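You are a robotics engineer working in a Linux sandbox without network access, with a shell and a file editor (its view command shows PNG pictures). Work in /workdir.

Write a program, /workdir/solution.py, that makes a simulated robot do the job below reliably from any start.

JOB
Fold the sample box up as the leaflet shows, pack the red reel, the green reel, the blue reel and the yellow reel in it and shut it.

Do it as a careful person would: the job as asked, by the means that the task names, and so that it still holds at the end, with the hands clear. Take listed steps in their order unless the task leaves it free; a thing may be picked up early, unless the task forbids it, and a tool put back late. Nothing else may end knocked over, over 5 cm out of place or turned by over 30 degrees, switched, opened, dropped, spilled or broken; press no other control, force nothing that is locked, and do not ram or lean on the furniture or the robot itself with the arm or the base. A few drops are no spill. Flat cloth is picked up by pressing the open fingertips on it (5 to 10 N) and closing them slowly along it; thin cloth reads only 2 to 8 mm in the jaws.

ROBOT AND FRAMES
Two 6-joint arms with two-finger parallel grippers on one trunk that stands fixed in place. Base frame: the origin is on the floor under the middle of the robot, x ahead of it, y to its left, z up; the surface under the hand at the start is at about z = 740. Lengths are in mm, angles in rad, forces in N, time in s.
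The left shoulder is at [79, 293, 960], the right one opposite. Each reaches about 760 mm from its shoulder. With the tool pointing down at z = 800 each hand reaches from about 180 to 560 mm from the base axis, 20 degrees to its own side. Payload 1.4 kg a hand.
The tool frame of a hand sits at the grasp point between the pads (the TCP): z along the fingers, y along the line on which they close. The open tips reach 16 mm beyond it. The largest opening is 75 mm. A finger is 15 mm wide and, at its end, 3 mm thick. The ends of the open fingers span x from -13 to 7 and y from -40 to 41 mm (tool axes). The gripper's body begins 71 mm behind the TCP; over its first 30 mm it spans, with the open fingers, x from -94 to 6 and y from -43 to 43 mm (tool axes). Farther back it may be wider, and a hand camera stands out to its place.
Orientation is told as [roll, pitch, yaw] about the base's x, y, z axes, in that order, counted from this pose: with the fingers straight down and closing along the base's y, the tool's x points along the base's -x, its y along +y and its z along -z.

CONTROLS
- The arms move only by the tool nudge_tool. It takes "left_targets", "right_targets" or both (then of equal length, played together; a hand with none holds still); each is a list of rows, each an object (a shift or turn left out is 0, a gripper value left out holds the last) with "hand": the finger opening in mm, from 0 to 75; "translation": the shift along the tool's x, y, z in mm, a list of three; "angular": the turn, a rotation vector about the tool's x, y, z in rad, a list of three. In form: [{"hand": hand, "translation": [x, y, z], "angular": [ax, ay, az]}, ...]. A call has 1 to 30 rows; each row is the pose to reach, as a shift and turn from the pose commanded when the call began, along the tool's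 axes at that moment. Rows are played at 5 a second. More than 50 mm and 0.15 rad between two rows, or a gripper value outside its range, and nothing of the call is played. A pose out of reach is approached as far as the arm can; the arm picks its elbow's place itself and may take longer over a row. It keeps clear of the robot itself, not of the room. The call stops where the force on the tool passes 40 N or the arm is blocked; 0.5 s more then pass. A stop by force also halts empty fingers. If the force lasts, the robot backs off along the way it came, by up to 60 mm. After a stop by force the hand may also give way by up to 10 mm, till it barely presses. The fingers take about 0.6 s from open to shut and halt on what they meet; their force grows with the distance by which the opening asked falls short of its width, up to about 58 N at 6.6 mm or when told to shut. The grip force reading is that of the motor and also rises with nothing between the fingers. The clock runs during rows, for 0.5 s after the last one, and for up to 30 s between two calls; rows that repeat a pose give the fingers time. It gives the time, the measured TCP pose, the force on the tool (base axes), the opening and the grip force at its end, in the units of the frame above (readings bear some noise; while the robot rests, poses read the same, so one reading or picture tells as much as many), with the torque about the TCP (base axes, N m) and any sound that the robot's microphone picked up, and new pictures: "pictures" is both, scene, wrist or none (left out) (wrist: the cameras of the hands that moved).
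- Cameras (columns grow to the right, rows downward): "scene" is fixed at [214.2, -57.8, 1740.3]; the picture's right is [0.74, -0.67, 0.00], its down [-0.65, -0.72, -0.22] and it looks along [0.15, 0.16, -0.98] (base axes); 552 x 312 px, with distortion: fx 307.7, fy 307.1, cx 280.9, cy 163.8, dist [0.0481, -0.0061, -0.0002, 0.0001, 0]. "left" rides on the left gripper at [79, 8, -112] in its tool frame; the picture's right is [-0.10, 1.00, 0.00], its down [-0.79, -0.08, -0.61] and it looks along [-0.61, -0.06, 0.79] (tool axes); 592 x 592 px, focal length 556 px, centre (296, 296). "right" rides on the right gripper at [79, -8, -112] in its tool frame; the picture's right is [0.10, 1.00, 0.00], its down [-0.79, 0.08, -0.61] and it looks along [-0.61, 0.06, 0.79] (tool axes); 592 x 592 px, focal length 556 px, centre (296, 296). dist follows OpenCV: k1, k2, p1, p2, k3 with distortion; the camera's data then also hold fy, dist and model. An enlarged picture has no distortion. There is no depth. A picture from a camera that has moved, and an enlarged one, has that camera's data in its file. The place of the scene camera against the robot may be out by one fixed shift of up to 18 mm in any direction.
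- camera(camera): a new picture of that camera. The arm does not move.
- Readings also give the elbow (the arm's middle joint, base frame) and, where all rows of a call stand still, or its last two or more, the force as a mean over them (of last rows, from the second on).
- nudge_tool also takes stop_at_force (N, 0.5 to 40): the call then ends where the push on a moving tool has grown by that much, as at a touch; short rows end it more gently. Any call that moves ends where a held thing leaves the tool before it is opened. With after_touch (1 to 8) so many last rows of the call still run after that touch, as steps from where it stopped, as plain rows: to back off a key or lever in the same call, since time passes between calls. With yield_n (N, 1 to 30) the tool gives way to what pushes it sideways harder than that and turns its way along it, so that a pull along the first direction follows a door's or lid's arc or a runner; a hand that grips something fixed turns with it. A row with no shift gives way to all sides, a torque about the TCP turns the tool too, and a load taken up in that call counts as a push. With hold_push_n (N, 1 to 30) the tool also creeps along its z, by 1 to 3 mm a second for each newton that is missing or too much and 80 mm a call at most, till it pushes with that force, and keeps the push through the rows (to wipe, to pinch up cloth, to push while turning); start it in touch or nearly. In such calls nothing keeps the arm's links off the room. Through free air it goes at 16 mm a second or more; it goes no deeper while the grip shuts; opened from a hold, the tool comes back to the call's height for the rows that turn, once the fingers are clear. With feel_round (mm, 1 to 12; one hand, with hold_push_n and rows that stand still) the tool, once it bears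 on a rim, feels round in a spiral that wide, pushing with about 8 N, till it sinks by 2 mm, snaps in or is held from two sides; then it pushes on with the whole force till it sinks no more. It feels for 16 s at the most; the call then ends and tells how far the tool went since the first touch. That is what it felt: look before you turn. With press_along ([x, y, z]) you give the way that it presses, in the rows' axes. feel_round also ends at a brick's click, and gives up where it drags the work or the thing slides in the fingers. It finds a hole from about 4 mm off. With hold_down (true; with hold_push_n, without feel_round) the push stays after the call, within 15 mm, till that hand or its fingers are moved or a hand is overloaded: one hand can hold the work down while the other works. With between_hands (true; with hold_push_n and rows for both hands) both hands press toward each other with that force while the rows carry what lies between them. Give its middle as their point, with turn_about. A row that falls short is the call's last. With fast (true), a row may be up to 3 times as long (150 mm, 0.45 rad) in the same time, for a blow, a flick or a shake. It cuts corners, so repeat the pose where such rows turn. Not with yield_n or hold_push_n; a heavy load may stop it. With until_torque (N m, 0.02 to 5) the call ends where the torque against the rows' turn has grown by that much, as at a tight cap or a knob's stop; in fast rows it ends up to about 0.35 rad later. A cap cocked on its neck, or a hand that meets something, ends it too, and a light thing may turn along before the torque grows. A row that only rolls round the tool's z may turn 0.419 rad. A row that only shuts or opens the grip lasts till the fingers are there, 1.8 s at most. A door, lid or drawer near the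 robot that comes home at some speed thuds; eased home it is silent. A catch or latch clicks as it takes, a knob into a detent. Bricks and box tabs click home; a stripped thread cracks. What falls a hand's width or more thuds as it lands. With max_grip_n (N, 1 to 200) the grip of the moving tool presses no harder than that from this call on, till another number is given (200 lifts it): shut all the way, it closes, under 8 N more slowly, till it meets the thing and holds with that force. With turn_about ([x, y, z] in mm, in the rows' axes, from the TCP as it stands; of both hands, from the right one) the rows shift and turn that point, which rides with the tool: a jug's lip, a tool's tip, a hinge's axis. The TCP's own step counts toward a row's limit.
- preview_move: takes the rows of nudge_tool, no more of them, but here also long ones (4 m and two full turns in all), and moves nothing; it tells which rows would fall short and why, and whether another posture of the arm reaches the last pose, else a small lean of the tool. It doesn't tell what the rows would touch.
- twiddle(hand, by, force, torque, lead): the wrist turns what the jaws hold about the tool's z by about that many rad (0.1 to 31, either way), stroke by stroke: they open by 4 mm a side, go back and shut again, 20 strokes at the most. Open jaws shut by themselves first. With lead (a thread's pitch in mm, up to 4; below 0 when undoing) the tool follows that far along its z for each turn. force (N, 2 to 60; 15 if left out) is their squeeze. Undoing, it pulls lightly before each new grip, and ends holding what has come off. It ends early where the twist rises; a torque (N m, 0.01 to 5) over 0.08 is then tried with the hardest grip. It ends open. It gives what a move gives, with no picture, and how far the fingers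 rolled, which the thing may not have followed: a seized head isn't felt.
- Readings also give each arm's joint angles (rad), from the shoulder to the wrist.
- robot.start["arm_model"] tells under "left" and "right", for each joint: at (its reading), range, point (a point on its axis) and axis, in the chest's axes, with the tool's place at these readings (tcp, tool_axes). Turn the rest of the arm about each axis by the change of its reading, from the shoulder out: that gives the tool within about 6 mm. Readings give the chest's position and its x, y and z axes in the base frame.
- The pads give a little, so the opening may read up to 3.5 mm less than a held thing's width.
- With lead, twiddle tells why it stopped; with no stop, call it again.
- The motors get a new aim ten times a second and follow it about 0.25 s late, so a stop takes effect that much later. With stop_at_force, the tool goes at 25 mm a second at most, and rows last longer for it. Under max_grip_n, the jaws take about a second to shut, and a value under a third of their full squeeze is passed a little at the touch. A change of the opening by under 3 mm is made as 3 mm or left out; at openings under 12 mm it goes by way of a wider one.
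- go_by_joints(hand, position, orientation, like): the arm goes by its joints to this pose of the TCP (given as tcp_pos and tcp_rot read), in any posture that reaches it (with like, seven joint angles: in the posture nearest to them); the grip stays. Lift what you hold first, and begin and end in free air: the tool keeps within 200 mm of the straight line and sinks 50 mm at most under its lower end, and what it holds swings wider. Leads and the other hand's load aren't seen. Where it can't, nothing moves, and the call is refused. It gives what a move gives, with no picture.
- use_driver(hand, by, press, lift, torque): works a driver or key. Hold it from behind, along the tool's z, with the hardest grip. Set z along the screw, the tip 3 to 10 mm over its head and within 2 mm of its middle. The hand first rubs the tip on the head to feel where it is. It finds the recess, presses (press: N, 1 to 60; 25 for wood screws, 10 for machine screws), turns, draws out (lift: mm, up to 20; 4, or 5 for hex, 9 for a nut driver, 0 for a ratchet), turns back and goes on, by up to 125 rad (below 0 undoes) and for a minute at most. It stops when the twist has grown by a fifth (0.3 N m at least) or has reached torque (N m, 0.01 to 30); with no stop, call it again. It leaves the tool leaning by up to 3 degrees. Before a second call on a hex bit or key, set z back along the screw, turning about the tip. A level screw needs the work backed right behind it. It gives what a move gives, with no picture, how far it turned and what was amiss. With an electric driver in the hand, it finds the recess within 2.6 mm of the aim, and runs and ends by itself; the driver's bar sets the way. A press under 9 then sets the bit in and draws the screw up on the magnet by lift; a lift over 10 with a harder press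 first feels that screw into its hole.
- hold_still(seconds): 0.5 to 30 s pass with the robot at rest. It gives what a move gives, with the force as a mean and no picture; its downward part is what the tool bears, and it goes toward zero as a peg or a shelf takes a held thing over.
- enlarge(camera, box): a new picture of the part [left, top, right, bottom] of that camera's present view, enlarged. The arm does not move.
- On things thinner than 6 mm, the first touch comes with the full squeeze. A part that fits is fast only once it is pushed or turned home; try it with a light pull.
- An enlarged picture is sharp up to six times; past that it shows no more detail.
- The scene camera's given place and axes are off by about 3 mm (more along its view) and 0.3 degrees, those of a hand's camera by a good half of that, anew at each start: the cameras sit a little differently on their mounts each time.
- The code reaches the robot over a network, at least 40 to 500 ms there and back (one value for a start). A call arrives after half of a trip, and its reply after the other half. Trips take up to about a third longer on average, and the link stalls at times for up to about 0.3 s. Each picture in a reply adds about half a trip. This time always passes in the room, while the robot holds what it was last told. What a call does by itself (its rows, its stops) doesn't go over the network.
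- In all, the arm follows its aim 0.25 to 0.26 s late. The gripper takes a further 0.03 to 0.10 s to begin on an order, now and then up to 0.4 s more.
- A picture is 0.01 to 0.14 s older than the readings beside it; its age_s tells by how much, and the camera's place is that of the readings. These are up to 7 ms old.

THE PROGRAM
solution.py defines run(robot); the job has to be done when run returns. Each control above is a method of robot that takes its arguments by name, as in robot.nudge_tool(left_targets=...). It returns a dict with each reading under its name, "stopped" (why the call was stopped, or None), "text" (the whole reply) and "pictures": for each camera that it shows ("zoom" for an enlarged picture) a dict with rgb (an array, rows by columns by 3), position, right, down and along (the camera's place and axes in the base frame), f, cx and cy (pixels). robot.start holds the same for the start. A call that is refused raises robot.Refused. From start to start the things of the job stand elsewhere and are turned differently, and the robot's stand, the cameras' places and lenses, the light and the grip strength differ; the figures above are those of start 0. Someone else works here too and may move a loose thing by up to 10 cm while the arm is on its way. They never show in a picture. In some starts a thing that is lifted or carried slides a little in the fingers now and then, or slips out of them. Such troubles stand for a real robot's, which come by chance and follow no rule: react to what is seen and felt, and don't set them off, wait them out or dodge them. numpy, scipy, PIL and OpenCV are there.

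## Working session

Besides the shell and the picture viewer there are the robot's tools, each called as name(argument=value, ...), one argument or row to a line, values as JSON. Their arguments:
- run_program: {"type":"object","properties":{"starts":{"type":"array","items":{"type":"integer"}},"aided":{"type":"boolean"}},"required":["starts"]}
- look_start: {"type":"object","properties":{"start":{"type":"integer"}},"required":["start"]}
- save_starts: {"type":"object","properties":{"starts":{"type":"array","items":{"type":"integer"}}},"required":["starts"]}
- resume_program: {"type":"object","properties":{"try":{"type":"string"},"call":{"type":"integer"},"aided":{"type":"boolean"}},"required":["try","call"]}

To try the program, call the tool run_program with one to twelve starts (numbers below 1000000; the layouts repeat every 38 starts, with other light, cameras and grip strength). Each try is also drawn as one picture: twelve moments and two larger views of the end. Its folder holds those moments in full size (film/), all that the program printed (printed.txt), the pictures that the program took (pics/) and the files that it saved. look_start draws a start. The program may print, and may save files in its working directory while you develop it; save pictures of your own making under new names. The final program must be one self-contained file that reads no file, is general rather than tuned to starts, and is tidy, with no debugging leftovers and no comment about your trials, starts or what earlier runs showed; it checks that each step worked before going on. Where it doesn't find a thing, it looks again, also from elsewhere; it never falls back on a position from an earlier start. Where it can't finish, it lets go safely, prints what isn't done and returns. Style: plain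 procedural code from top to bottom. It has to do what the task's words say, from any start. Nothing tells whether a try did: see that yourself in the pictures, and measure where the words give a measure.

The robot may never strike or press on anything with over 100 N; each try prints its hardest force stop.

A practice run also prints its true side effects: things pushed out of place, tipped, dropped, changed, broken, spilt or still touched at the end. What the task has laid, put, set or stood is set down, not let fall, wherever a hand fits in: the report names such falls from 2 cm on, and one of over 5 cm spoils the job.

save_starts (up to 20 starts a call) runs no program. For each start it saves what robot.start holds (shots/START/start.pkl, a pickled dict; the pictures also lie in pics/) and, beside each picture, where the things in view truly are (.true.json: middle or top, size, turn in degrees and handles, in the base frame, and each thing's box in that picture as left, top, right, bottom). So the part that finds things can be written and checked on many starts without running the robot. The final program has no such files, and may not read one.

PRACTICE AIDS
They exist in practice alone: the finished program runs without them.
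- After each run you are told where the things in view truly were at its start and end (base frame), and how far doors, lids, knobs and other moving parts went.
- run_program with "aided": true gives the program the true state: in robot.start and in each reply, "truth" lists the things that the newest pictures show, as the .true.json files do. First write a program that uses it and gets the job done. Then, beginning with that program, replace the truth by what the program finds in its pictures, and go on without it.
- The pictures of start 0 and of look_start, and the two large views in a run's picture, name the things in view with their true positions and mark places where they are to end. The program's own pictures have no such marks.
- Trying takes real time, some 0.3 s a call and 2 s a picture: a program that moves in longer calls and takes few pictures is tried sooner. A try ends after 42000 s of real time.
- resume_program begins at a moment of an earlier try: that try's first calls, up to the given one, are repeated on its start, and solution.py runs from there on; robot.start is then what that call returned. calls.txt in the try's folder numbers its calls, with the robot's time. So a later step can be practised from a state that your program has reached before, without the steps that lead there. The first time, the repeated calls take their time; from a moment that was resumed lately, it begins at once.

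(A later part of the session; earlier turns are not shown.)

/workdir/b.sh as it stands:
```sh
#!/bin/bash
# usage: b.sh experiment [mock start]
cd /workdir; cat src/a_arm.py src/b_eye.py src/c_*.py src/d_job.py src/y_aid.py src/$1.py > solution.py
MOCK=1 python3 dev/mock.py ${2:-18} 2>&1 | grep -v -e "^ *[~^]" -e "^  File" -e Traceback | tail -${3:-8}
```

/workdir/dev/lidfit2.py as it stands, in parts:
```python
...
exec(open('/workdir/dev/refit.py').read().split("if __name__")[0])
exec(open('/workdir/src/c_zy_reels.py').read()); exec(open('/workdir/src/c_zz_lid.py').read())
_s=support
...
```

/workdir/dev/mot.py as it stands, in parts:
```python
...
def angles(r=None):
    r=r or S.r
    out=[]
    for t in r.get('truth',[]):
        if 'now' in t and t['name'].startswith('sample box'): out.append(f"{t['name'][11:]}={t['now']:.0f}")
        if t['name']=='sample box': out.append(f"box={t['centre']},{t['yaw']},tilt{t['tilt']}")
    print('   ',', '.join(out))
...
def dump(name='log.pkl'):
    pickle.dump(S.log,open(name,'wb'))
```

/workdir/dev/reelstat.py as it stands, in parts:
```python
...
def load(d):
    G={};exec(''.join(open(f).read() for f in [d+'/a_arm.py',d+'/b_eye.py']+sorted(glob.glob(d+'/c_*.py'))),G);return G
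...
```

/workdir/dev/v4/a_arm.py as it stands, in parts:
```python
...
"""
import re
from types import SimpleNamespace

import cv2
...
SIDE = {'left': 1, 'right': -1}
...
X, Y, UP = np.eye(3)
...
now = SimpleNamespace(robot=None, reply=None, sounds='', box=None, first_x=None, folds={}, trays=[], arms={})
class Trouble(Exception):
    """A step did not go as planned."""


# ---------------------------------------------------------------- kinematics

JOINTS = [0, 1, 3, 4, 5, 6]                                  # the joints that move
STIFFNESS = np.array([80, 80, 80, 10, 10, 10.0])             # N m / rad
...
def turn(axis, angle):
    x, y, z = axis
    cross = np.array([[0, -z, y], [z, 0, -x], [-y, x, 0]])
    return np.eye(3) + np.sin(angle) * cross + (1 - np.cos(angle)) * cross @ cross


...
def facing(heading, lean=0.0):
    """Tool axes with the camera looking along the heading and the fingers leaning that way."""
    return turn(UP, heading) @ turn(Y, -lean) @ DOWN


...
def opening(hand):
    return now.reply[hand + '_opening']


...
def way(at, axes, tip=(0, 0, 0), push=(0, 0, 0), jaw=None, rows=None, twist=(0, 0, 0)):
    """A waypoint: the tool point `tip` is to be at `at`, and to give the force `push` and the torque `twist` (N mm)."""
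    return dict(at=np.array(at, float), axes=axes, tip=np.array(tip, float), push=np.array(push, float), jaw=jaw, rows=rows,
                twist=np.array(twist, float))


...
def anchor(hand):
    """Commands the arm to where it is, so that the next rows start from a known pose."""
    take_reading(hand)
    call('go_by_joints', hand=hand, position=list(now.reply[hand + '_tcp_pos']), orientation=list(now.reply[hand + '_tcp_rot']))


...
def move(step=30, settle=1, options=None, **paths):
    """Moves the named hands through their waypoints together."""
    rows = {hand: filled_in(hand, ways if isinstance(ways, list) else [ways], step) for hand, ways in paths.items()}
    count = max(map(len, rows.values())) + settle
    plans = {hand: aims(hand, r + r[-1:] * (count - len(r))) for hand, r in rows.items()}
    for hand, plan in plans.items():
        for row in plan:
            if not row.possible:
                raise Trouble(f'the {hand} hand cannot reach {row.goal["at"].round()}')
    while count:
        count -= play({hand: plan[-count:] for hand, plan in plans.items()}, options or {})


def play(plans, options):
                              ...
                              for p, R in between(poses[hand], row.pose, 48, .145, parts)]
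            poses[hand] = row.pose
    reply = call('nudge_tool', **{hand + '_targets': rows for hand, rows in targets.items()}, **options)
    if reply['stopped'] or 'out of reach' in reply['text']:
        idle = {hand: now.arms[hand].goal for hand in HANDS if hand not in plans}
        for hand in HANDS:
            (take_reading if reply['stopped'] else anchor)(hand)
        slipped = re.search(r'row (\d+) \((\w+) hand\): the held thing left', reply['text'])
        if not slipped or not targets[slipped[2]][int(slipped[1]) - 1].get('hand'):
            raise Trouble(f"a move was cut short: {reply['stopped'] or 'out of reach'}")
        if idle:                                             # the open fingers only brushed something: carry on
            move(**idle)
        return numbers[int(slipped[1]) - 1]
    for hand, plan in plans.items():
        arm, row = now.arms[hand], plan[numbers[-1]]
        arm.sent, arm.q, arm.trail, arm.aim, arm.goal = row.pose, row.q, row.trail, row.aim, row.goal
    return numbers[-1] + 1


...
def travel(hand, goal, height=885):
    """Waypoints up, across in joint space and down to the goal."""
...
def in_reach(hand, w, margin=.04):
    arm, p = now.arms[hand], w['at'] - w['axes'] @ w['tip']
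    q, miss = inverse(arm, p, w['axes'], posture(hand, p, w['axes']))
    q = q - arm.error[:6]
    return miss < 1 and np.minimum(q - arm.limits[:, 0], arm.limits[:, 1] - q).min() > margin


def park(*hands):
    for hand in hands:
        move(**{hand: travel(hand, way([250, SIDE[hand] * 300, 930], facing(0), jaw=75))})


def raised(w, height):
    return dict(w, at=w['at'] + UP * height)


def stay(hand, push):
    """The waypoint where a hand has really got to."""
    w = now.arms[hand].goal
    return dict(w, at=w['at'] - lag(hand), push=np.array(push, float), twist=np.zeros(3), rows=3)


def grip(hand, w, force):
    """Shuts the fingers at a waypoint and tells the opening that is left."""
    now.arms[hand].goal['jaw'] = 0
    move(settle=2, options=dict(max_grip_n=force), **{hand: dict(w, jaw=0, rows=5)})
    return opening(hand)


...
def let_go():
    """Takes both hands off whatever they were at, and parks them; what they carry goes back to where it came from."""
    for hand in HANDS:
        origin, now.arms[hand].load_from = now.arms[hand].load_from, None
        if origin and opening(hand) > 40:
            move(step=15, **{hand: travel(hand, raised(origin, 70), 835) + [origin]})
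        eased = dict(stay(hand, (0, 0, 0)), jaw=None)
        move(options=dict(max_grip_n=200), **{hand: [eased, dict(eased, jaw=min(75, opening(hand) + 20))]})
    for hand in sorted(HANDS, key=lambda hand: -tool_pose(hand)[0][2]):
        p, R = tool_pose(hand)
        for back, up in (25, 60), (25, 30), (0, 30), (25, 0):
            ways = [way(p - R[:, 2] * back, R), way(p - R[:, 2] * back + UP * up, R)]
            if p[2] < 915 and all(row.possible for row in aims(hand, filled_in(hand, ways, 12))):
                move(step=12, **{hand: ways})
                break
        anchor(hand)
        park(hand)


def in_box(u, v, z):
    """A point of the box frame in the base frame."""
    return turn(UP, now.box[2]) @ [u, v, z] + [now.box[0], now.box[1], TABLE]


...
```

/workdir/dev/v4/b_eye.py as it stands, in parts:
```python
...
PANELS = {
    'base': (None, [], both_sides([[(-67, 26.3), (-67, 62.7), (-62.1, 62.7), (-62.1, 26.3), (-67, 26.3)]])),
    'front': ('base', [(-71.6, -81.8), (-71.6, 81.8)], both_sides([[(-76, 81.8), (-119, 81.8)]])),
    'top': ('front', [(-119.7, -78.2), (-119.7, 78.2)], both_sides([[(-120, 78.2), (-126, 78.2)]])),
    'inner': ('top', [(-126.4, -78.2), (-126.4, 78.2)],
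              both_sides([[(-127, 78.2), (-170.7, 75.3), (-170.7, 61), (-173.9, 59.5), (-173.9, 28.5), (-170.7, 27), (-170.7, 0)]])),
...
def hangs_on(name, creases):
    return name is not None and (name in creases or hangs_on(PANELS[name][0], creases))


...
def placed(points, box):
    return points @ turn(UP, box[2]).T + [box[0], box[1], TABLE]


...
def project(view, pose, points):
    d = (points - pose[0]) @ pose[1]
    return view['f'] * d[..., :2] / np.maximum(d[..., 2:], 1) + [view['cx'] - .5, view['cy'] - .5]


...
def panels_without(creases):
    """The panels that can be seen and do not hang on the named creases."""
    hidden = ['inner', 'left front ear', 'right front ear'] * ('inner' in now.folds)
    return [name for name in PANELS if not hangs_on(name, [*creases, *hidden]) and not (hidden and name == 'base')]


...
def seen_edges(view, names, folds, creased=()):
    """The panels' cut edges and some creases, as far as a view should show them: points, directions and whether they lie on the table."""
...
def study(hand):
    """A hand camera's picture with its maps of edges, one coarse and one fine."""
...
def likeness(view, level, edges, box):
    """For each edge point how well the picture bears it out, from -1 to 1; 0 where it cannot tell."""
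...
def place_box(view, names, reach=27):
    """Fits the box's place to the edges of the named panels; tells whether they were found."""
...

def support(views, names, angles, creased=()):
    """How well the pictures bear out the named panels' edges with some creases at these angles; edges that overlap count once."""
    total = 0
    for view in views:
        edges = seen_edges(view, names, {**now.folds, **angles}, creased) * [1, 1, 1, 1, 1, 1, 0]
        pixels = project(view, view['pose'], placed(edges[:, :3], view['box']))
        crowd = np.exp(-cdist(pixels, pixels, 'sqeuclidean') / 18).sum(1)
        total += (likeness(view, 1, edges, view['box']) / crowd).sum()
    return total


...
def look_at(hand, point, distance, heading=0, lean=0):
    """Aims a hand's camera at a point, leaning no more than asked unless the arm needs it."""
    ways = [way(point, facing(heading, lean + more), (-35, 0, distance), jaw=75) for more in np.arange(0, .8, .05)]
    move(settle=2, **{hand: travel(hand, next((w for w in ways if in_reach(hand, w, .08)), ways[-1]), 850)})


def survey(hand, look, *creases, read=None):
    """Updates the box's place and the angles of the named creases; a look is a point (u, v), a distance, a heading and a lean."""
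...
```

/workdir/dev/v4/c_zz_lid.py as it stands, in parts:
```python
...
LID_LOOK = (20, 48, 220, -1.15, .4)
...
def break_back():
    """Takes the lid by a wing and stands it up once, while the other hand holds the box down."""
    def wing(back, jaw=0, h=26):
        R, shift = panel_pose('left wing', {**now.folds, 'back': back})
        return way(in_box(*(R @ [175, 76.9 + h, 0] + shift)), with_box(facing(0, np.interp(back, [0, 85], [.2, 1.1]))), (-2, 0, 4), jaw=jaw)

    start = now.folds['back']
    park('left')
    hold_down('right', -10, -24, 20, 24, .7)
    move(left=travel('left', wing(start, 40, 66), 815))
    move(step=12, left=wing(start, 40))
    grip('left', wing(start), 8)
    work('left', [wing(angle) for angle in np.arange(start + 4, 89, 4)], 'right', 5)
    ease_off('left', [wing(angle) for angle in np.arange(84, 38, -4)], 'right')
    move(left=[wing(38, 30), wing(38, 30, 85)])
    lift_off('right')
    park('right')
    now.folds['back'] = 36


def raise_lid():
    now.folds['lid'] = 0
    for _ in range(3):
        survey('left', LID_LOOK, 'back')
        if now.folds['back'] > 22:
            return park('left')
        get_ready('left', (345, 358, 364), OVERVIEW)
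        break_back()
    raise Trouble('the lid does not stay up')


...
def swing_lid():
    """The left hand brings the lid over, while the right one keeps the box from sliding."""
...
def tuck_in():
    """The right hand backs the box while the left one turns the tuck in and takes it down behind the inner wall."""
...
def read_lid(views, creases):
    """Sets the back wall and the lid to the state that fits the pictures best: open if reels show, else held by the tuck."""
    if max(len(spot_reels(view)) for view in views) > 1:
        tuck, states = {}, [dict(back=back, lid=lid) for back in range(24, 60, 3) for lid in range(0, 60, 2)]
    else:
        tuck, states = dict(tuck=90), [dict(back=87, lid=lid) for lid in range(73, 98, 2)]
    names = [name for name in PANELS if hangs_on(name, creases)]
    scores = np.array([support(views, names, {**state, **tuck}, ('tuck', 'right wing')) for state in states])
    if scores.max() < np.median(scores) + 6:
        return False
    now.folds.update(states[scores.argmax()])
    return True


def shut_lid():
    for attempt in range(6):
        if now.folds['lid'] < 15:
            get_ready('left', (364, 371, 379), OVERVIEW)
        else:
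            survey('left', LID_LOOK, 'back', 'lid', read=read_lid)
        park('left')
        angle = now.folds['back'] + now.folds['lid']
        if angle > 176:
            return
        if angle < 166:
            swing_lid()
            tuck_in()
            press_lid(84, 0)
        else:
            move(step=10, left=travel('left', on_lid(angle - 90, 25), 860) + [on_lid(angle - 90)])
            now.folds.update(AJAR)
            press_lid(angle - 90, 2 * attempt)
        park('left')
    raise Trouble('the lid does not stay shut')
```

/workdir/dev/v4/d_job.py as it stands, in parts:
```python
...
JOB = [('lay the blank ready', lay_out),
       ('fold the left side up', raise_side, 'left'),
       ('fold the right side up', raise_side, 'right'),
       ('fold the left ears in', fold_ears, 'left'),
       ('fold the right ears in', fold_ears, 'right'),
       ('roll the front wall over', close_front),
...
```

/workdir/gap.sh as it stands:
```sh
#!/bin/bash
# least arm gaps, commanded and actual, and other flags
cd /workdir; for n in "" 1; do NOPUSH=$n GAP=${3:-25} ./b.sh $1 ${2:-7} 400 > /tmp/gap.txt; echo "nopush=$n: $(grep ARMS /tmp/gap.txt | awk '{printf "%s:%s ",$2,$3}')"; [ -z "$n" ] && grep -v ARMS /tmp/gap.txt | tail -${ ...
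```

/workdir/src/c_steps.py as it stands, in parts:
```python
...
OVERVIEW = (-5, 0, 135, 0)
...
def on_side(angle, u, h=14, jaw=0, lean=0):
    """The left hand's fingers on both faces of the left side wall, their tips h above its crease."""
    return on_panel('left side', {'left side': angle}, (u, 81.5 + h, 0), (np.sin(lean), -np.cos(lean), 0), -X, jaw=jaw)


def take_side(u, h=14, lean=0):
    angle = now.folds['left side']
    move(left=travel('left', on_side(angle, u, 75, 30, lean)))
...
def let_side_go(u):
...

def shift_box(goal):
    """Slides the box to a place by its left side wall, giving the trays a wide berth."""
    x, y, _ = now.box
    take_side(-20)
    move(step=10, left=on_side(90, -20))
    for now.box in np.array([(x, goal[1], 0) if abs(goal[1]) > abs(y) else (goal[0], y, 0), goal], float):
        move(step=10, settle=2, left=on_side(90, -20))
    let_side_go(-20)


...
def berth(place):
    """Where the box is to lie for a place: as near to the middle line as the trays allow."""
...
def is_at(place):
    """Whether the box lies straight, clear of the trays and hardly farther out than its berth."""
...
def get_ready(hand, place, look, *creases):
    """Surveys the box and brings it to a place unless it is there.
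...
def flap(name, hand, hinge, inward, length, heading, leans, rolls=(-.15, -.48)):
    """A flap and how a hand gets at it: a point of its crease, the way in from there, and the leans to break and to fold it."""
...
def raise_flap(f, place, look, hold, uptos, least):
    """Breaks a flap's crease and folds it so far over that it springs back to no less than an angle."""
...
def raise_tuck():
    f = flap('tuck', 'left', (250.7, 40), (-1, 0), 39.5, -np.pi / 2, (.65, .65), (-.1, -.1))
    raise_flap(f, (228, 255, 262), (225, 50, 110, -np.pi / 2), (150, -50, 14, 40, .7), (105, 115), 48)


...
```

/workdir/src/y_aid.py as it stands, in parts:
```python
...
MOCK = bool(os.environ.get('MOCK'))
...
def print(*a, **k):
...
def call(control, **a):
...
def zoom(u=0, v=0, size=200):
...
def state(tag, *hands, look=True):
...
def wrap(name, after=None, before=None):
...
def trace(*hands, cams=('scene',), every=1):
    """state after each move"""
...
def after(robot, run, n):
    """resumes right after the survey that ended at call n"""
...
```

```bash
cd /workdir && cat > src/e1.py <<'E'
def run(robot):
    after(robot, '123_start12', 782)
    park('left'); swing_lid()
    trace('left', 'right', cams=('scene',), every=2)
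    try: tuck_in()
    except Trouble as t: print(t)
    zoom(0, 0, 150); call('camera', camera='left'); call('camera', camera='right'); state('end')
E
./b.sh e1 12 2; sed -n 828,875p runs/123_start12/calls.txt | awk '{printf "%s:%s ",$1,$4}'
```

```text
   ARMS 38 -2 [[337.0, 41.0, 904.0], [284.0, -9.0, 790.0]] ([(3, -22, -25, 20), (3, -84, 65, -62)], [299.0, 12.0, 902.0])
mock ok 74 calls
828:nudge_tool 829:nudge_tool 830:camera 831:nudge_tool 832:nudge_tool 833:nudge_tool 834:nudge_tool 835:nudge_tool 836:nudge_tool 837:nudge_tool 838:nudge_tool 839:nudge_tool 840:nudge_tool 841:nudge_tool 842:nudge_tool 843:nudge_tool 844:nudge_tool 845:nudge_tool 846:nudge_tool 847:nudge_tool 848:nudge_tool 849:nudge_tool 850:nudge_tool 851:nudge_tool 852:nudge_tool 853:nudge_tool 854:nudge_tool 855:nudge_tool 856:nudge_tool 857:nudge_tool 858:nudge_tool 859:nudge_tool 860:go_by_joints 861:nudge_tool 862:nudge_tool 863:go_by_joints 864:nudge_tool 865:nudge_tool 866:camera 867:nudge_tool 868:camera 869:nudge_tool 870:camera 871:nudge_tool 872:camera 873:nudge_tool 874:nudge_tool 875:nudge_tool 
```

resume_program(
  try="123_start12",
  call=782,
  aided=true,
)

```text
start 12: the program ran to its end; ended at 1999 s after 110 calls; force stops 0; side effects: sample box lid is still touched; picture: runs/126_start12/film.png
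truly, at the start (base frame, mm): sample box middle [312.0, 80.0, 741.0], turned -109.0 degrees; reel middle [314.0, 345.0, 754.0], turned -14.0 degrees; sample box inside top [313.0, 79.0, 743.0], turned -109.0 degrees; reel middle [336.0, 432.0, 754.0], turned -14.0 degrees; reel middle [364.0, -180.0, 754.0], turned -120.0 degrees; reel middle [442.0, -225.0, 754.0], turned -120.0 degrees; sample box right back ear middle [368.0, -51.0, 741.0], turned to 0.0 degrees (shut 90.0, open 0.0); sample box right side middle [278.0, -21.0, 741.0], turned to -0.0 degrees (shut 90.0, open 0.0); sample box left front ear middle [253.0, 211.0, 741.0], turned to -0.0 degrees (shut 90.0, open 0.0); sample box left side middle [345.0, 180.0, 741.0], turned to -0.0 degrees (shut 90.0, open 0.0); sample box right lid wing middle [461.0, -71.0, 741.0], turned to 0.0 degrees (shut 90.0, open 0.0); sample box back wall middle [402.0, 49.0, 741.0], turned to -0.0 degrees (shut 90.0, open 0.0); second sample tray middle [403.0, -203.0, 746.0], turned -120.0 degrees; sample box right front ear middle [186.0, 11.0, 741.0], turned to -0.0 degrees (shut 90.0, open 0.0); first sample tray middle [325.0, 389.0, 746.0], turned -14.0 degrees; sample box left back ear middle [435.0, 149.0, 741.0], turned to 0.0 degrees (shut 90.0, open 0.0)
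truly, at the end (base frame, mm): sample box middle [338.0, 35.0, 741.0], turned -91.0 degrees; sample box lid middle [343.0, 35.0, 792.0], turned to 87.1 degrees (shut 90.0, open 0.0); sample box wall top middle [270.0, 36.0, 790.0], turned to 87.3 degrees (shut 90.0, open 0.0); sample box lid flap middle [258.0, 37.0, 790.0], turned to 17.2 degrees (shut 90.0, open 0.0); sample box inner wall middle [274.0, 36.0, 766.0], turned to 91.8 degrees (shut 90.0, open 0.0); sample box left lid wing middle [341.0, 112.0, 774.0], turned to 90.4 degrees (shut 90.0, open 0.0); sample box front wall middle [266.0, 36.0, 766.0], turned to 89.4 degrees (shut 90.0, open 0.0); sample box left side middle [340.0, 116.0, 766.0], turned to 90.0 degrees (shut 90.0, open 0.0); sample box back wall middle [410.0, 33.0, 766.0], turned to 90.5 degrees (shut 90.0, open 0.0); sample box right lid wing middle [337.0, -42.0, 774.0], turned to 90.5 degrees (shut 90.0, open 0.0); sample box right side middle [336.0, -47.0, 766.0], turned to 89.6 degrees (shut 90.0, open 0.0); sample box right back ear middle [405.0, -21.0, 766.0], turned to 90.1 degrees (shut 90.0, open 0.0); second sample tray middle [403.0, -203.0, 746.0], turned -120.0 degrees; first sample tray middle [325.0, 389.0, 746.0], turned -14.0 degrees
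truly, parts that move: sample box right back ear turns from 90 (shut) to 0 (open) degrees: 0 at the start, -30 to 172 on the way, 90.1 at the end; sample box right side turns from 90 (shut) to 0 (open) degrees: -0 at the start, -0 to 147.4 on the way, 89.6 at the end; sample box left front ear turns from 90 (shut) to 0 (open) degrees: -0 at the start, -27.3 to 172 on the way, 89.6 at the end; sample box left side turns from 90 (shut) to 0 (open) degrees: -0 at the start, -0 to 146.2 on the way, 90 at the end; sample box right lid wing turns from 90 (shut) to 0 (open) degrees: 0 at the start, 0 to 159.5 on the way, 90.5 at the end; sample box back wall turns from 90 (shut) to 0 (open) degrees: -0 at the start, -1 to 90.5 on the way, 90.5 at the end; sample box right front ear turns from 90 (shut) to 0 (open) degrees: -0 at the start, -30.1 to 172 on the way, 89.6 at the end; sample box left back ear turns from 90 (shut) to 0 (open) degrees: 0 at the start, -27.2 to 172 on the way, 90.1 at the end
    #839 l e[-1,-1,2] F[1,0,3] o61.9 g0 r e[-1,-1,-4] F[7,2,-1] o0.0 g0 | 367,12,741 y0 t0 back=90 front=89 inner=92 lbe=93 lfe=90 ls=90 lw=90 lid=62 rbe=90 rfe=90 rs=90 rw=91 top=87 tuck=53
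    #842 l e[0,0,-2] F[-4,1,0] o42.9 g0 r e[-1,-1,-4] F[7,1,-1] o0.0 g0 | 365,13,741 y0 t0 lid=65
    #845 l e[0,0,1] F[-4,0,1] o52.1 g0 r e[-1,-1,-4] F[7,1,-1] o0.0 g0 | 365,13,741 y0 t0 lid=63
    #848 l e[-4,1,0] F[0,1,0] o56.2 g0 r e[-1,0,-3] F[8,3,-2] o0.0 g0 | 365,13,741 y0 t0 lid=66 tuck=55
    #851 l e[-2,1,0] F[4,-1,1] o53.2 g1 r e[0,0,-1] F[3,0,-2] o0.0 g0 | 365,13,741 y0 t0 lid=69
    #854 l e[-1,0,0] F[3,-1,-1] o49.0 g0 r e[0,1,2] F[4,1,-3] o0.0 g0 | 365,13,741 y0 t0 back=87 lid=76
    #857 l e[-2,0,-1] F[2,-2,1] o43.3 g0 r e[0,1,1] F[5,1,-1] o0.0 g0 | 366,13,741 y0 t0 lbe=90 lid=81
    #860 l e[-6,0,-1] F[1,-1,1] o37.2 g1 r e[2,1,1] F[-1,0,-1] o0.0 g0 | 368,14,741 y-2 t0 
    #863 l e[-3,1,-3] F[-2,1,3] o37.2 g0 r e[4,1,0] F[6,2,-2] o0.0 g0 | 371,17,741 y-5 t0 lid=84
    #866 l e[-3,2,-4] F[-3,2,2] o37.2 g1 r e[4,0,1] F[3,0,-3] o0.0 g0 | 372,18,742 y-6 t0 
    #869 l e[-1,-1,1] F[-1,1,4] o37.6 g1 r e[4,0,2] F[-2,0,-2] o0.0 g0 | 372,18,741 y-7 t0 lid=86 tuck=50
    #872 l e[12,-1,7] F[4,-2,0] o37.2 g0 r e[-4,-2,4] F[4,0,1] o0.0 g0 | 366,18,741 y-8 t0 back=90 lid=82 tuck=42
    #875 l e[5,-5,5] F[1,-1,4] o37.2 g0 r e[-4,1,3] F[-3,-1,0] o0.0 g0 | 366,18,741 y-8 t0 lid=85 tuck=38
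    #878 l e[5,-5,5] F[3,-1,4] o37.2 g0 r e[-1,2,0] F[-5,-3,0] o0.0 g0 | 366,18,741 y-8 t0 
    #881 l e[5,-5,7] F[-1,1,8] o37.2 g0 r e[-1,1,0] F[2,1,1] o0.0 g0 | 366,18,741 y-8 t0 tuck=24
    #884 l e[-4,10,-9] F[-3,0,5] o65.7 g0 r e[-1,1,-1] F[3,0,-1] o0.0 g0 | 338,35,741 y-1 t0 lid=87 tuck=15
    #887 l e[-4,10,-8] F[-2,0,6] o65.7 g0 r e[1,-1,-1] F[3,1,1] o74.9 g0 | 338,35,741 y-1 t0 tuck=17
end #892 | 338,35,741 y-1 t0
```

```bash
cd /workdir && cat > src/e1.py <<'E'
def raise_tuck():
    f = flap('tuck', 'left', (250.7, 40), (-1, 0), 39.5, -np.pi / 2, (.65, .65), eval(os.environ.get('RL', '(-.1, -.1)')))
    raise_flap(f, (228, 255, 262), (225, 50, 110, -np.pi / 2), eval(os.environ.get('HD', '(150, -50, 14, 40, .7)')), eval(os.environ.get('UP', '(155, 162)')), int(os.environ.get('LE', 80)))
def run(robot):
    after(robot, '123_start12', 472)
    raise_tuck()
E
for e in "UP=(105,115) LE=48" "" "RL=(-.1,-.3)" "HD=(135,-50,14,40,.7)" "HD=(150,-58,14,30,.85)"; do echo "== $e"; env $e ./gap.sh e1 12 40 5; done
```

```text
== UP=(105,115) LE=48
nopush=: 15:37 
mock ok 42 calls
nopush=1: 
== 
nopush=: 15:37 
mock ok 50 calls
nopush=1: 
== RL=(-.1,-.3)
nopush=: 15:37 
mock ok 50 calls
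nopush=1: 
== HD=(135,-50,14,40,.7)
nopush=: 
mock ok 50 calls
nopush=1: 
== HD=(150,-58,14,30,.85)
nopush=: 
mock ok 50 calls
nopush=1: 
```

```bash
cd /workdir && cat > dev/lidcheck.py <<'E'
import sys,pickle,glob,re,os,numpy as np,cv2
os.chdir('/workdir')
G={};exec(''.join(open(f).read() for f in ['src/a_arm.py','src/b_eye.py']+sorted(glob.glob('src/c_*.py'))),G);globals().update({k:v for k,v in G.items() if not k.startswith('__')})
np.set_printoptions(precision=1,suppress=True,linewidth=170)
run=sys.argv[1];views=[];out=[]
for n in sys.argv[2:]:
    v=pickle.load(open(f'runs/{run}/view{n}.pkl','rb'));now.arms,now.box,now.folds=v['arms'],v['box'],v['folds']
    G['shoot']=lambda hand:v['view'];view=study('left');ok=place_box(view,panels_without(('back','lid')));print(n,ok,now.box*[1,1,57.3],now.folds.get('lid'),[(t['centre'],t['yaw']) for t in v['truth'] if t['name']=='sample box'])
    if not ok:continue
    views.append(view);names=[name for name in PANELS if hangs_on(name,('back','lid'))]
    print(np.array([support([view],names,dict(back=87,lid=l,tuck=90),('tuck','right wing')) for l in range(73,98,2)]))
    im=np.ascontiguousarray(view['rgb']).copy()
    for p in project(view,view['pose'],placed(seen_edges(view,list(PANELS),{**now.folds,'back':87,'lid':92,'tuck':90},('tuck','right wing'))[:,:3],now.box)):cv2.circle(im,tuple(int(x) for x in p),1,(0,255,0),-1)
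    out.append(im[60:460,60:540])
cv2.imwrite('/tmp/lid.png',np.hstack(out[:3])[...,::-1])
E
ls runs/123_start1/view8[3-7]*; python3 dev/lidcheck.py 123_start1 847 849 851 853 855 857 2>&1 | tail -14
```

```text
runs/123_start1/view847.pkl
runs/123_start1/view849.pkl
runs/123_start1/view85.pkl
runs/123_start1/view851.pkl
runs/123_start1/view853.pkl
runs/123_start1/view855.pkl
runs/123_start1/view857.pkl
runs/123_start1/view865.pkl
runs/123_start1/view867.pkl
runs/123_start1/view869.pkl
runs/123_start1/view87.pkl
runs/123_start1/view871.pkl
runs/123_start1/view873.pkl
847 True [370.6  -5.7  -1.7] 75 [([362.0, -5.0, 741.0], -92.0)]
[ 9.5  9.5  9.2  9.2  9.6  9.8  9.6 10.4 12.  13.3 12.9  9.8  5.1]
849 True [382.9  -7.1   0.7] 75 [([362.0, -5.0, 741.0], -92.0)]
[4.6 5.3 5.6 4.1 2.1 2.4 1.5 1.  0.6 1.3 2.  2.4 1.7]
851 True [376.1  -6.6   0. ] 75 [([362.0, -5.0, 741.0], -92.0)]
[7.7 8.1 7.8 7.1 7.  7.2 7.5 7.8 7.5 7.1 6.7 5.9 3.5]
853 True [374.7  -6.8  -1. ] 75 [([362.0, -5.0, 741.0], -92.0)]
[ 8.4  8.6  8.1  7.6  7.7  8.2  9.   9.7 10.8 12.  12.4 10.7  6.8]
855 True [372.   -6.3  -1.7] 75 [([362.0, -5.0, 741.0], -92.0)]
[12.1 12.1 10.4  8.   7.9  8.4  8.6  9.  10.4 11.4 11.2  9.2  5.9]
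857 True [380.3  -7.9  -0.9] 75 [([362.0, -5.0, 741.0], -92.0)]
[3.1 5.4 7.8 8.6 1.4 0.6 0.6 0.9 2.4 4.2 5.  5.1 4.1]
```

View /tmp/lid.png

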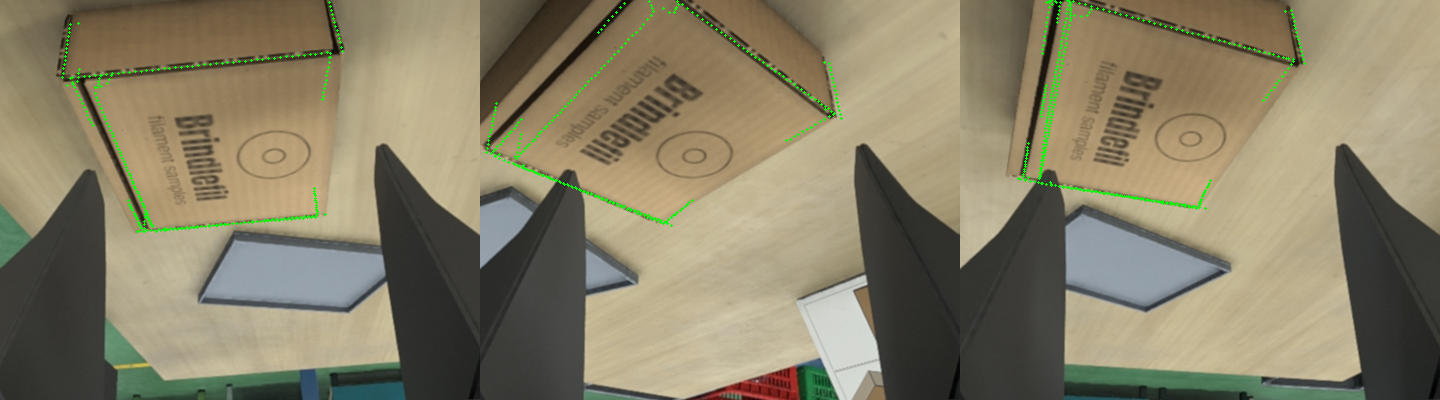

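```bash
cd /workdir && cat > dev/fitvar.py <<'E'
import sys,pickle,glob,re,os,numpy as np,cv2
os.chdir('/workdir')
G={};exec(''.join(open(f).read() for f in ['src/a_arm.py','src/b_eye.py']+sorted(glob.glob('src/c_*.py'))),G);globals().update({k:v for k,v in G.items() if not k.startswith('__')})
np.set_printoptions(precision=1,suppress=True,linewidth=170)
plain=G['seen_edges'];VAR=[(),('top',),('top','inner'),('top','inner','front','left side','right side')]
for run in sys.argv[1:]:
    res=[]
    for f in sorted(glob.glob(f'runs/{run}/view*.pkl'),key=lambda s:int(re.findall(r'(\d+)\.pkl',s)[0])):
        v=pickle.load(open(f,'rb'))
        if 'inner' not in v['folds'] or 'survey' not in v['caller']:continue
        t=[np.array([*t['centre'][:2],t['yaw']+90]) for t in v['truth'] if t['name']=='sample box']
        if not t:continue
        lid=v['folds'].get('lid',0)>15
        if not lid and len(res)%1==0 and 'shut_lid' not in v['caller'] and 'raise_lid' not in v['caller'] and int(re.findall(r'(\d+)\.pkl',f)[0])%3:continue
        now.arms,now.folds=v['arms'],v['folds'];G['shoot']=lambda hand:v['view'];view=study(v['view']['hand']);row=[]
        for c in VAR:
            now.box=v['box'];G['seen_edges']=lambda view,names,folds,creased=():plain(view,names,folds,c)
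            ok=place_box(view,panels_without(('back','lid') if lid else ('back',) if 'raise_lid' in v['caller'] else ('tuck','left wing','right wing')))
            row.append(now.box*[1,1,57.3]-t[0] if ok else np.full(3,np.nan))
        res.append((lid,np.array(row)))
    for lid in False,True:
        a=np.array([r for l,r in res if l==lid])
        if len(a):print(run,lid,len(a),*[f"| {np.nanmedian(a[:,k],0)} sd{np.nanstd(a[:,k],0)} x{np.isnan(a[:,k,0]).sum()}" for k in range(len(VAR))])
E
python3 dev/fitvar.py 123_start1 123_start14 123_start16 123_start12 119_start8 2>&1 | tail -14
```

```text
Still running in the background as job /tmp/bash_jobs.1000/d2f4fbc04253 (pid 6565).
```

```bash
cd /workdir; cat /tmp/bash_jobs.1000/d2f4fbc04253/stdout; cat /tmp/bash_jobs.1000/d2f4fbc04253/rc; ps aux | grep fitvar | head -3
```

```text
123_start1 False 25 | [7.8 1.3 0.2] sd[1.5 1.8 0.5] x2 | [7.4 1.2 0.2] sd[1.5 1.8 0.5] x2 | [7.4 1.2 0.2] sd[1.5 1.8 0.5] x2 | [8.3 1.3 0.2] sd[3.  1.6 0.5] x2
123_start1 True 11 | [12.7 -1.5  1. ] sd[4.4 0.7 0.9] x0 | [16.7 -1.4  2. ] sd[3.3 0.9 1. ] x0 | [16.7 -1.4  2. ] sd[3.3 0.9 1. ] x0 | [17.1  0.5  2.1] sd[5.2 1.  1.3] x0
123_start14 False 26 | [1.1 3.4 0.3] sd[1.3 0.7 0.4] x3 | [0.9 3.5 0.3] sd[1.7 1.  0.6] x3 | [0.9 3.5 0.3] sd[1.7 1.  0.6] x3 | [2.  3.8 0.3] sd[3.  1.1 0.6] x3
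123_start14 True 10 | [6.3 2.8 1.1] sd[4.3 0.8 1.1] x0 | [9.5 2.8 1.6] sd[2.5 0.8 1. ] x0 | [9.5 2.8 1.6] sd[2.5 0.8 1. ] x0 | [9.7 3.9 1.8] sd[5.5 0.4 1.1] x0
123_start16 False 26 | [ 1.7 -2.8  0.7] sd[1.7 1.5 0.5] x5 | [ 1.3 -2.8  0.6] sd[2.4 1.5 0.5] x5 | [ 1.3 -2.8  0.6] sd[2.4 1.5 0.5] x5 | [ 1.5 -2.4  0.7] sd[3.4 1.4 0.5] x5
123_start16 True 4 | [ 6.8 -3.7  1.2] sd[4.5 0.8 1. ] x0 | [10.8 -4.   2.1] sd[2.9 1.  1. ] x0 | [10.8 -4.   2.1] sd[2.9 1.  1. ] x0 | [11.4 -2.5  2.2] sd[4.9 0.8 0.9] x0
123_start12 False 24 | [0.7 5.  1.2] sd[1.4 1.7 0.4] x3 | [0.3 5.  1. ] sd[1.3 1.7 0.4] x3 | [0.3 5.  1. ] sd[1.3 1.7 0.4] x3 | [0.7 5.5 0.9] sd[2.9 1.7 0.3] x3
123_start12 True 6 | [4.2 3.9 0.2] sd[12.6  0.9  0.5] x0 | [7.  3.9 0.7] sd[10.5  1.   0.8] x0 | [7.  3.9 0.7] sd[10.5  1.   0.8] x0 | [7.5 4.3 1.4] sd[10.4  0.9  0.8] x0
119_start8 False 26 | [-0.6 -4.9 -0.6] sd[1.6 1.5 0.7] x3 | [-1.  -4.7 -0.3] sd[1.2 1.1 0.5] x3 | [-1.  -4.7 -0.3] sd[1.2 1.1 0.5] x3 | [-0.1 -4.6 -0.1] sd[3.4 1.5 0.6] x3
119_start8 True 2 | [ 1.3 -4.8 -0.6] sd[0.8 0.8 0.1] x0 | [ 7.3 -4.7  0.7] sd[3.6 1.1 1.3] x0 | [ 7.3 -4.7  0.7] sd[3.6 1.1 1.3] x0 | [10.3 -4.1  0.2] sd[6.6 0.9 0.7] x0
0
agent     6592  0.0  0.0   4320  2684 ?        S    23:56   0:00 grep fitvar
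```

```bash
cd /workdir && grep -H -E "see #.*lid=" runs/1*/log.txt | cut -c6-110; cat > dev/lidjoint.py <<'E'
import sys,pickle,glob,re,os,numpy as np,cv2,time
os.chdir('/workdir')
G={};exec(''.join(open(f).read() for f in ['src/a_arm.py','src/b_eye.py']+sorted(glob.glob('src/c_*.py'))),G);globals().update({k:v for k,v in G.items() if not k.startswith('__')})
np.set_printoptions(precision=0,suppress=True,linewidth=170)
C=[('tuck','right wing'),('tuck','right wing','lid','top')]
for a in sys.argv[1:]:
  run,ns=a.split(':')
  for n in ns.split(','):
    v=pickle.load(open(f'runs/{run}/view{n}.pkl','rb'));now.arms,now.box,now.folds=v['arms'],v['box'],v['folds']
    G['shoot']=lambda hand:v['view'];view=study('left');key=f'/tmp/fit_{run}_{n}.pkl'
    if os.path.exists(key):ok,now.box=pickle.load(open(key,'rb'))
    else:ok=place_box(view,panels_without(('back','lid')));pickle.dump((ok,now.box),open(key,'wb'))
    if not ok:continue
    t=[t['centre'][0] for t in v['truth'] if t['name']=='sample box'];s=f'{run} {n}'
    boxes=[np.r_[(in_box(du,80,0)-turn(UP,now.box[2]+dh)@[0,80,0])[:2],now.box[2]+dh] for du in range(-16,9,2) for dh in np.radians([-2,-1,0,1,2])]
    for c in C:
        sc=[]
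        for l in range(73,98,2):
            e=seen_edges(view,panels_without(()),{**now.folds,'back':87,'lid':l,'tuck':90},c)*[1,1,1,1,1,1,0]
            px=project(view,view['pose'],placed(e[:,:3],now.box));crowd=np.exp(-cdist(px,px,'sqeuclidean')/18).sum(1)
            sc.append([(likeness(view,1,e,b)/crowd).sum() for b in boxes])
        sc=np.array(sc);i,j=np.unravel_index(sc.argmax(),sc.shape);s+=f" | {sc.max(1)-sc.max()} lid {73+2*i} dx {boxes[j][0]-t[0] if t else 0:.0f}"
    print(s)
E
timeout 400 python3 dev/lidjoint.py 123_start1:847,849,851,853,855,857 123_start14:779,781,783,785 123_start16:851,853,855,857 119_start8:934,936 2>&1 | tail -20 | sed 's/\. */ /g'
```

```text
113_start4/log.txt:  see #853 l 373,3,0 err 8.1,-2.6,-0.7 back=57(50) lid=40(50) 2 heard: click, click
113_start4/log.txt:  see #886 l 362,-1,3 err 7.4,-2.9,-0.7 back=57(52) lid=46(52) 2 heard: click, click
113_start4/log.txt:  see #916 l 350,-6,7 err 8.4,-2.7,-1.8 back=54(52) lid=48(52) 2 heard: click, click
116_start4/log.txt:  see #865 l 372,5,1 err 11.1,-2.8,0.9 back=87(87) lid=91(92) 3
119_start8/log.txt:  see #936 l 371,-2,-1 err 1.3,-4.8,-0.6 back=87(87) lid=93(91) 2
123_start1/log.txt:  see #873 l 374,-6,-1 err 11.6,-1.1,0.8 back=87(87) lid=91(92) 3
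123_start12/log.txt:  see #872 l 326,16,-4 err 3.0,4.6,0.2 back=48(51) lid=52(44) 2
123_start12/log.txt:  see #889 l 326,16,-3 err 2.7,4.8,1.0 back=48(nan) lid=50(nan) 2
123_start14/log.txt:  see #801 l 376,-1,1 err 5.8,3.1,1.2 back=87(87) lid=93(91) 2
123_start16/log.txt:  see #857 l 378,-4,-1 err 6.8,-3.7,1.2 back=87(87) lid=91(92) 2
123_start1 847 | [-6 -5 -5 -5 -4 -4 -5 -4 -2 -1 0 -0 -1 ] lid 93 dx 5 | [-6 -5 -5 -4 -3 -3 -4 -3 -2 -0 0 -0 -3 ] lid 93 dx 7
123_start1 849 | [ -6 -5 -6 -15 -16 -16 -15 -10 -8 -4 -2 0 -1 ] lid 95 dx 10 | [ -7 -5 -6 -15 -15 -16 -17 -17 -13 -6 -2 0 -1 ] lid 95 dx 10
123_start1 851 | [-8 -8 -8 -8 -5 -3 -1 -0 0 -1 -2 -3 -3 ] lid 89 dx 7 | [-8 -8 -8 -8 -7 -4 -2 -0 0 -1 -2 -3 -3 ] lid 89 dx 7
123_start1 853 | [-10 -10 -10 -10 -8 -6 -4 -2 -1 0 -0 -2 -4 ] lid 91 dx 7 | [-10 -9 -10 -10 -9 -6 -4 -2 -1 0 -0 -2 -4 ] lid 91 dx 7
123_start1 855 | [-2 -2 -4 -5 -6 -5 -5 -4 -2 -1 -1 0 -1 ] lid 95 dx 5 | [-1 -1 -3 -4 -5 -4 -4 -3 -2 -1 -0 0 -1 ] lid 95 dx 8
123_start1 857 | [ -8 -7 -7 -8 -15 -13 -11 -9 -6 -3 -2 0 -1 ] lid 95 dx 9 | [ -8 -8 -8 -8 -16 -16 -16 -13 -8 -4 -2 0 -1 ] lid 95 dx 9
123_start14 779 | [ -3 -2 -3 -14 -16 -17 -8 -5 -5 -3 -0 0 -2 ] lid 95 dx 4 | [ -3 -3 -3 -16 -17 -17 -15 -14 -8 -4 0 -0 -2 ] lid 93 dx 2
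123_start14 781 | [-7 -8 -8 -7 -5 -3 -1 0 -0 -1 -2 -4 -4 ] lid 87 dx 0 | [-7 -7 -8 -8 -6 -4 -2 0 -0 -1 -2 -4 -4 ] lid 87 dx 0
123_start14 783 | [-8 -9 -9 -9 -6 -5 -3 -1 -1 0 -1 -3 -5 ] lid 91 dx 1 | [-8 -9 -9 -9 -7 -5 -3 -1 -1 0 -1 -3 -5 ] lid 91 dx 1
123_start14 785 | [-1 -1 -3 -4 -4 -2 -2 -2 -2 -0 -0 0 -1 ] lid 95 dx -0 | [-0 -1 -2 -4 -4 -2 -1 -2 -1 -0 0 -0 -2 ] lid 93 dx 2
123_start16 851 | [-7 -8 -8 -8 -7 -6 -6 -5 -3 -1 -0 0 -2 ] lid 95 dx -1 | [-7 -8 -8 -7 -6 -5 -5 -4 -2 -0 0 -0 -3 ] lid 93 dx 1
123_start16 853 | [ -6 -6 -6 -15 -15 -16 -16 -11 -7 -4 -2 0 -1 ] lid 95 dx 4 | [ -7 -7 -6 -15 -14 -15 -17 -16 -13 -5 -2 0 -1 ] lid 95 dx 4
123_start16 855 | [-10 -10 -11 -10 -7 -5 -3 -1 -0 0 -1 -3 -4 ] lid 91 dx 0 | [-10 -10 -11 -10 -9 -6 -4 -1 -0 0 -1 -3 -4 ] lid 91 dx 2
123_start16 857 | [-11 -11 -12 -11 -9 -7 -5 -2 -1 0 -1 -3 -4 ] lid 91 dx 2 | [-11 -11 -12 -11 -10 -7 -5 -3 -1 0 -1 -3 -4 ] lid 91 dx 2
119_start8 934 | [-4 -5 -7 -6 -6 -5 -4 -3 -1 0 -1 -2 -5 ] lid 91 dx -4 | [-6 -7 -8 -8 -6 -4 -3 -2 -1 0 -1 -4 -7 ] lid 91 dx -2
119_start8 936 | [ -4 -5 -5 -16 -14 -12 -10 -8 -5 -1 0 -1 -2 ] lid 93 dx 0 | [ -6 -5 -5 -18 -18 -18 -17 -16 -7 -2 0 -1 -2 ] lid 93 dx 0
```

```bash
cd /workdir && python3 - <<'E'
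def sub(p,*pairs):
    s=open(p).read()
    for a,b in pairs:
        assert s.count(a)==1,(p,a,s.count(a))
        s=s.replace(a,b)
    open(p,'w').write(s)
open('/workdir/dev/sub.py','w').write('''def sub(p,*pairs):
    p='/workdir/src/'+p;s=open(p).read()
    for a,b in pairs:
        assert s.count(a)==1,(p,a,s.count(a))
        s=s.replace(a,b)
    open(p,'w').write(s)
''')
sub('src/a_arm.py',
("import re\nfrom types","import re\nfrom contextlib import suppress\nfrom types"),
('''    """A step did not go as planned."""
''','''    """A step did not go as planned."""


class OutOfReach(Trouble):
    """A hand could not get all the way to where it was sent."""
'''),
("raise Trouble(f'the {hand} hand cannot reach","raise OutOfReach(f'the {hand} hand cannot reach"),
('''        if not slipped or not targets[slipped[2]][int(slipped[1]) - 1].get('hand'):
            raise Trouble(f"a move was cut short: {reply['stopped'] or 'out of reach'}")
''','''        if not reply['stopped']:
            raise OutOfReach('a move fell short')
        if not slipped or not targets[slipped[2]][int(slipped[1]) - 1].get('hand'):
            raise Trouble(f"a move was {reply['stopped']}")
'''),
('''        if origin and opening(hand) > 40:
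            move(step=15, **{hand: travel(hand, raised(origin, 70), 835) + [origin]})
        eased = dict(stay(hand, (0, 0, 0)), jaw=None)
        move(options=dict(max_grip_n=200), **{hand: [eased, dict(eased, jaw=min(75, opening(hand) + 20))]})
''','''        if origin and opening(hand) > 40:
            move(step=15, **{hand: travel(hand, raised(origin, 70), 835) + [origin]})
        eased = dict(stay(hand, (0, 0, 0)), jaw=None)
        with suppress(OutOfReach):
            move(options=dict(max_grip_n=200), **{hand: [eased, dict(eased, jaw=min(75, opening(hand) + 20))]})
'''),
('''                move(step=12, **{hand: ways})
                break
        anchor(hand)
''','''                with suppress(OutOfReach):
                    move(step=12, **{hand: ways})
                break
        anchor(hand)
'''),
('''    for hand in hands:
        move(**{hand: travel(hand, way([250, SIDE[hand] * 300, 930], facing(0), jaw=75))})
''','''    for hand in hands:
        rest = way([250, SIDE[hand] * 300, 930], facing(0), jaw=75)
        try:
            move(**{hand: travel(hand, rest)})
        except OutOfReach:                                   # the robot has kept the arm off its own body on the way
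            move(**{hand: travel(hand, rest)})
'''))
sub('src/b_eye.py',
('''def support(views, names, angles, creased=()):
    """How well the pictures bear out the named panels' edges with some creases at these angles; edges that overlap count once."""
''','''def support(views, names, angles, creased=(), slack=(0,)):
    """How well the pictures bear out the named panels' edges with some creases at these angles.

    Edges that overlap count once.  In each picture the box may be off its fitted place by any of the shifts in `slack`.
    """
'''),
("        total += (likeness(view, 1, edges, view['box']) / crowd).sum()\n","        total += max((likeness(view, 1, edges, view['box'] + shift) / crowd).sum() for shift in slack)\n"),
('''    move(settle=2, **{hand: travel(hand, next((w for w in ways if in_reach(hand, w, .08)), ways[-1]), 850)})
''','''    with suppress(OutOfReach):
        move(settle=2, **{hand: travel(hand, next((w for w in ways if in_reach(hand, w, .08)), ways[-1]), 850)})
'''))
sub('src/c_steps.py',
("(150, -50, 14, 40, .7), (105, 115), 48)","(140, -50, 14, 40, .7), (152, 162), 76)"),
('''def shift_box(goal):
    """Slides the box to a place by its left side wall, giving the trays a wide berth."""
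    x, y, _ = now.box
    take_side(-20)
    move(step=10, left=on_side(90, -20))
''','''def shift_box(goal, u=-20):
    """Slides the box to a place by its left side wall, giving the trays a wide berth."""
    x, y, _ = now.box
    take_side(u)
    move(step=10, left=on_side(90, u))
'''),
('''left=on_side(90, -20))
    let_side_go(-20)''','''left=on_side(90, u))
    let_side_go(u)'''))
sub('src/c_zz_lid.py',
('''    grip('left', wing(start), 8)
''','''    grip('left', wing(start), 8)
    now.folds['back'] = 36
'''),
('''    park('right')
    now.folds['back'] = 36
''','''    park('right')
'''),
('''        survey('left', LID_LOOK, 'back')
        if now.folds['back'] > 22:
            return park('left')
        get_ready('left', (345, 358, 364), OVERVIEW)
        break_back()
''','''        if now.folds.setdefault('back', 0) <= 22:
            get_ready('left', (345, 358, 364), OVERVIEW)
            break_back()
        survey('left', LID_LOOK, 'back')
        if now.folds['back'] > 22:
            return park('left')
'''),
('''        tuck, states = {}, [dict(back=back, lid=lid) for back in range(24, 60, 3) for lid in range(0, 60, 2)]
    else:
        tuck, states = dict(tuck=90), [dict(back=87, lid=lid) for lid in range(73, 98, 2)]
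    names = [name for name in PANELS if hangs_on(name, creases)]
    scores = np.array([support(views, names, {**state, **tuck}, ('tuck', 'right wing')) for state in states])
''','''        states = [dict(back=back, lid=lid) for back in range(24, 60, 3) for lid in range(0, 60, 2)]
        names, slack = [name for name in PANELS if hangs_on(name, creases)], [0]
    else:
        states = [dict(back=87, lid=lid) for lid in range(73, 98, 2)]
        names, slack = panels_without(()), [(x, 0, heading) for x in range(-18, 11, 2) for heading in np.radians(range(-2, 3))]
    scores = np.array([support(views, names, state, ('top', 'lid', 'tuck', 'right wing'), slack) for state in states])
'''),
('''    for attempt in range(6):
        if now.folds['lid'] < 15:
            get_ready('left', (364, 371, 379), OVERVIEW)
''','''    place = 364, 371, 379
    for attempt in range(8):
        if now.folds['lid'] < 15:
            get_ready('left', place, OVERVIEW)
'''),
('''        if angle < 166:
            swing_lid()
''','''        if angle < 150 and not is_at(place):
            shift_box(berth(place), -50)
        elif angle < 166:
            swing_lid()
'''))
E
grep -n "OutOfReach\|def park" -A0 src/a_arm.py; cat > src/e1.py <<'E'
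def run(robot):
    after(robot, '123_start12', 472)
    now.step = 6
    for task in JOB[6:]:
        if not attempt(*task): return print('FAILED')
QUIET = True
if not MOCK:
    for n, hs in (('break_crease', ()), ('sweep', ()), ('swing_lid', ('left',)), ('tuck_in', ('left',))):
        wrap(n, lambda r, *a, n=n, hs=hs: state('    ' + n, *hs))
    wrap('tuck_in', lambda r: trace(), lambda: trace('left', 'right', every=2))
E
GAP=0 ./b.sh e1 12 8
```

```text
30:class OutOfReach(Trouble):
--
232:                raise OutOfReach(f'the {hand} hand cannot reach {row.goal["at"].round()}')
--
258:            raise OutOfReach('a move fell short')
--
322:def park(*hands):
--
327:        except OutOfReach:                                   # the robot has kept the arm off its own body on the way
--
381:        with suppress(OutOfReach):
--
388:                with suppress(OutOfReach):
== 12 pack the blue reel #714
== 13 pack the yellow reel #731
== 14 shut the lid #748
   ARMS 325 0 [[350.0, 42.0, 912.0], [295.0, -5.0, 783.0]] ([(3, -22, -25, 20), (3, -84, 65, -62)], [313.0, 13.0, 910.0])
   ARMS 326 -5 [[345.0, 42.0, 908.0], [295.0, -5.0, 783.0]] ([(3, -22, -25, 20), (3, -84, 65, -62)], [308.0, 13.0, 906.0])
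   ARMS 327 -7 [[340.0, 42.0, 905.0], [295.0, -5.0, 783.0]] ([(3, -22, -25, 20), (3, -84, 65, -62)], [303.0, 13.0, 903.0])
   ARMS 328 -2 [[340.0, 42.0, 905.0], [287.0, -9.0, 790.0]] ([(3, -22, -25, 20), (3, -84, 65, -62)], [303.0, 13.0, 903.0])
mock ok 373 calls
```

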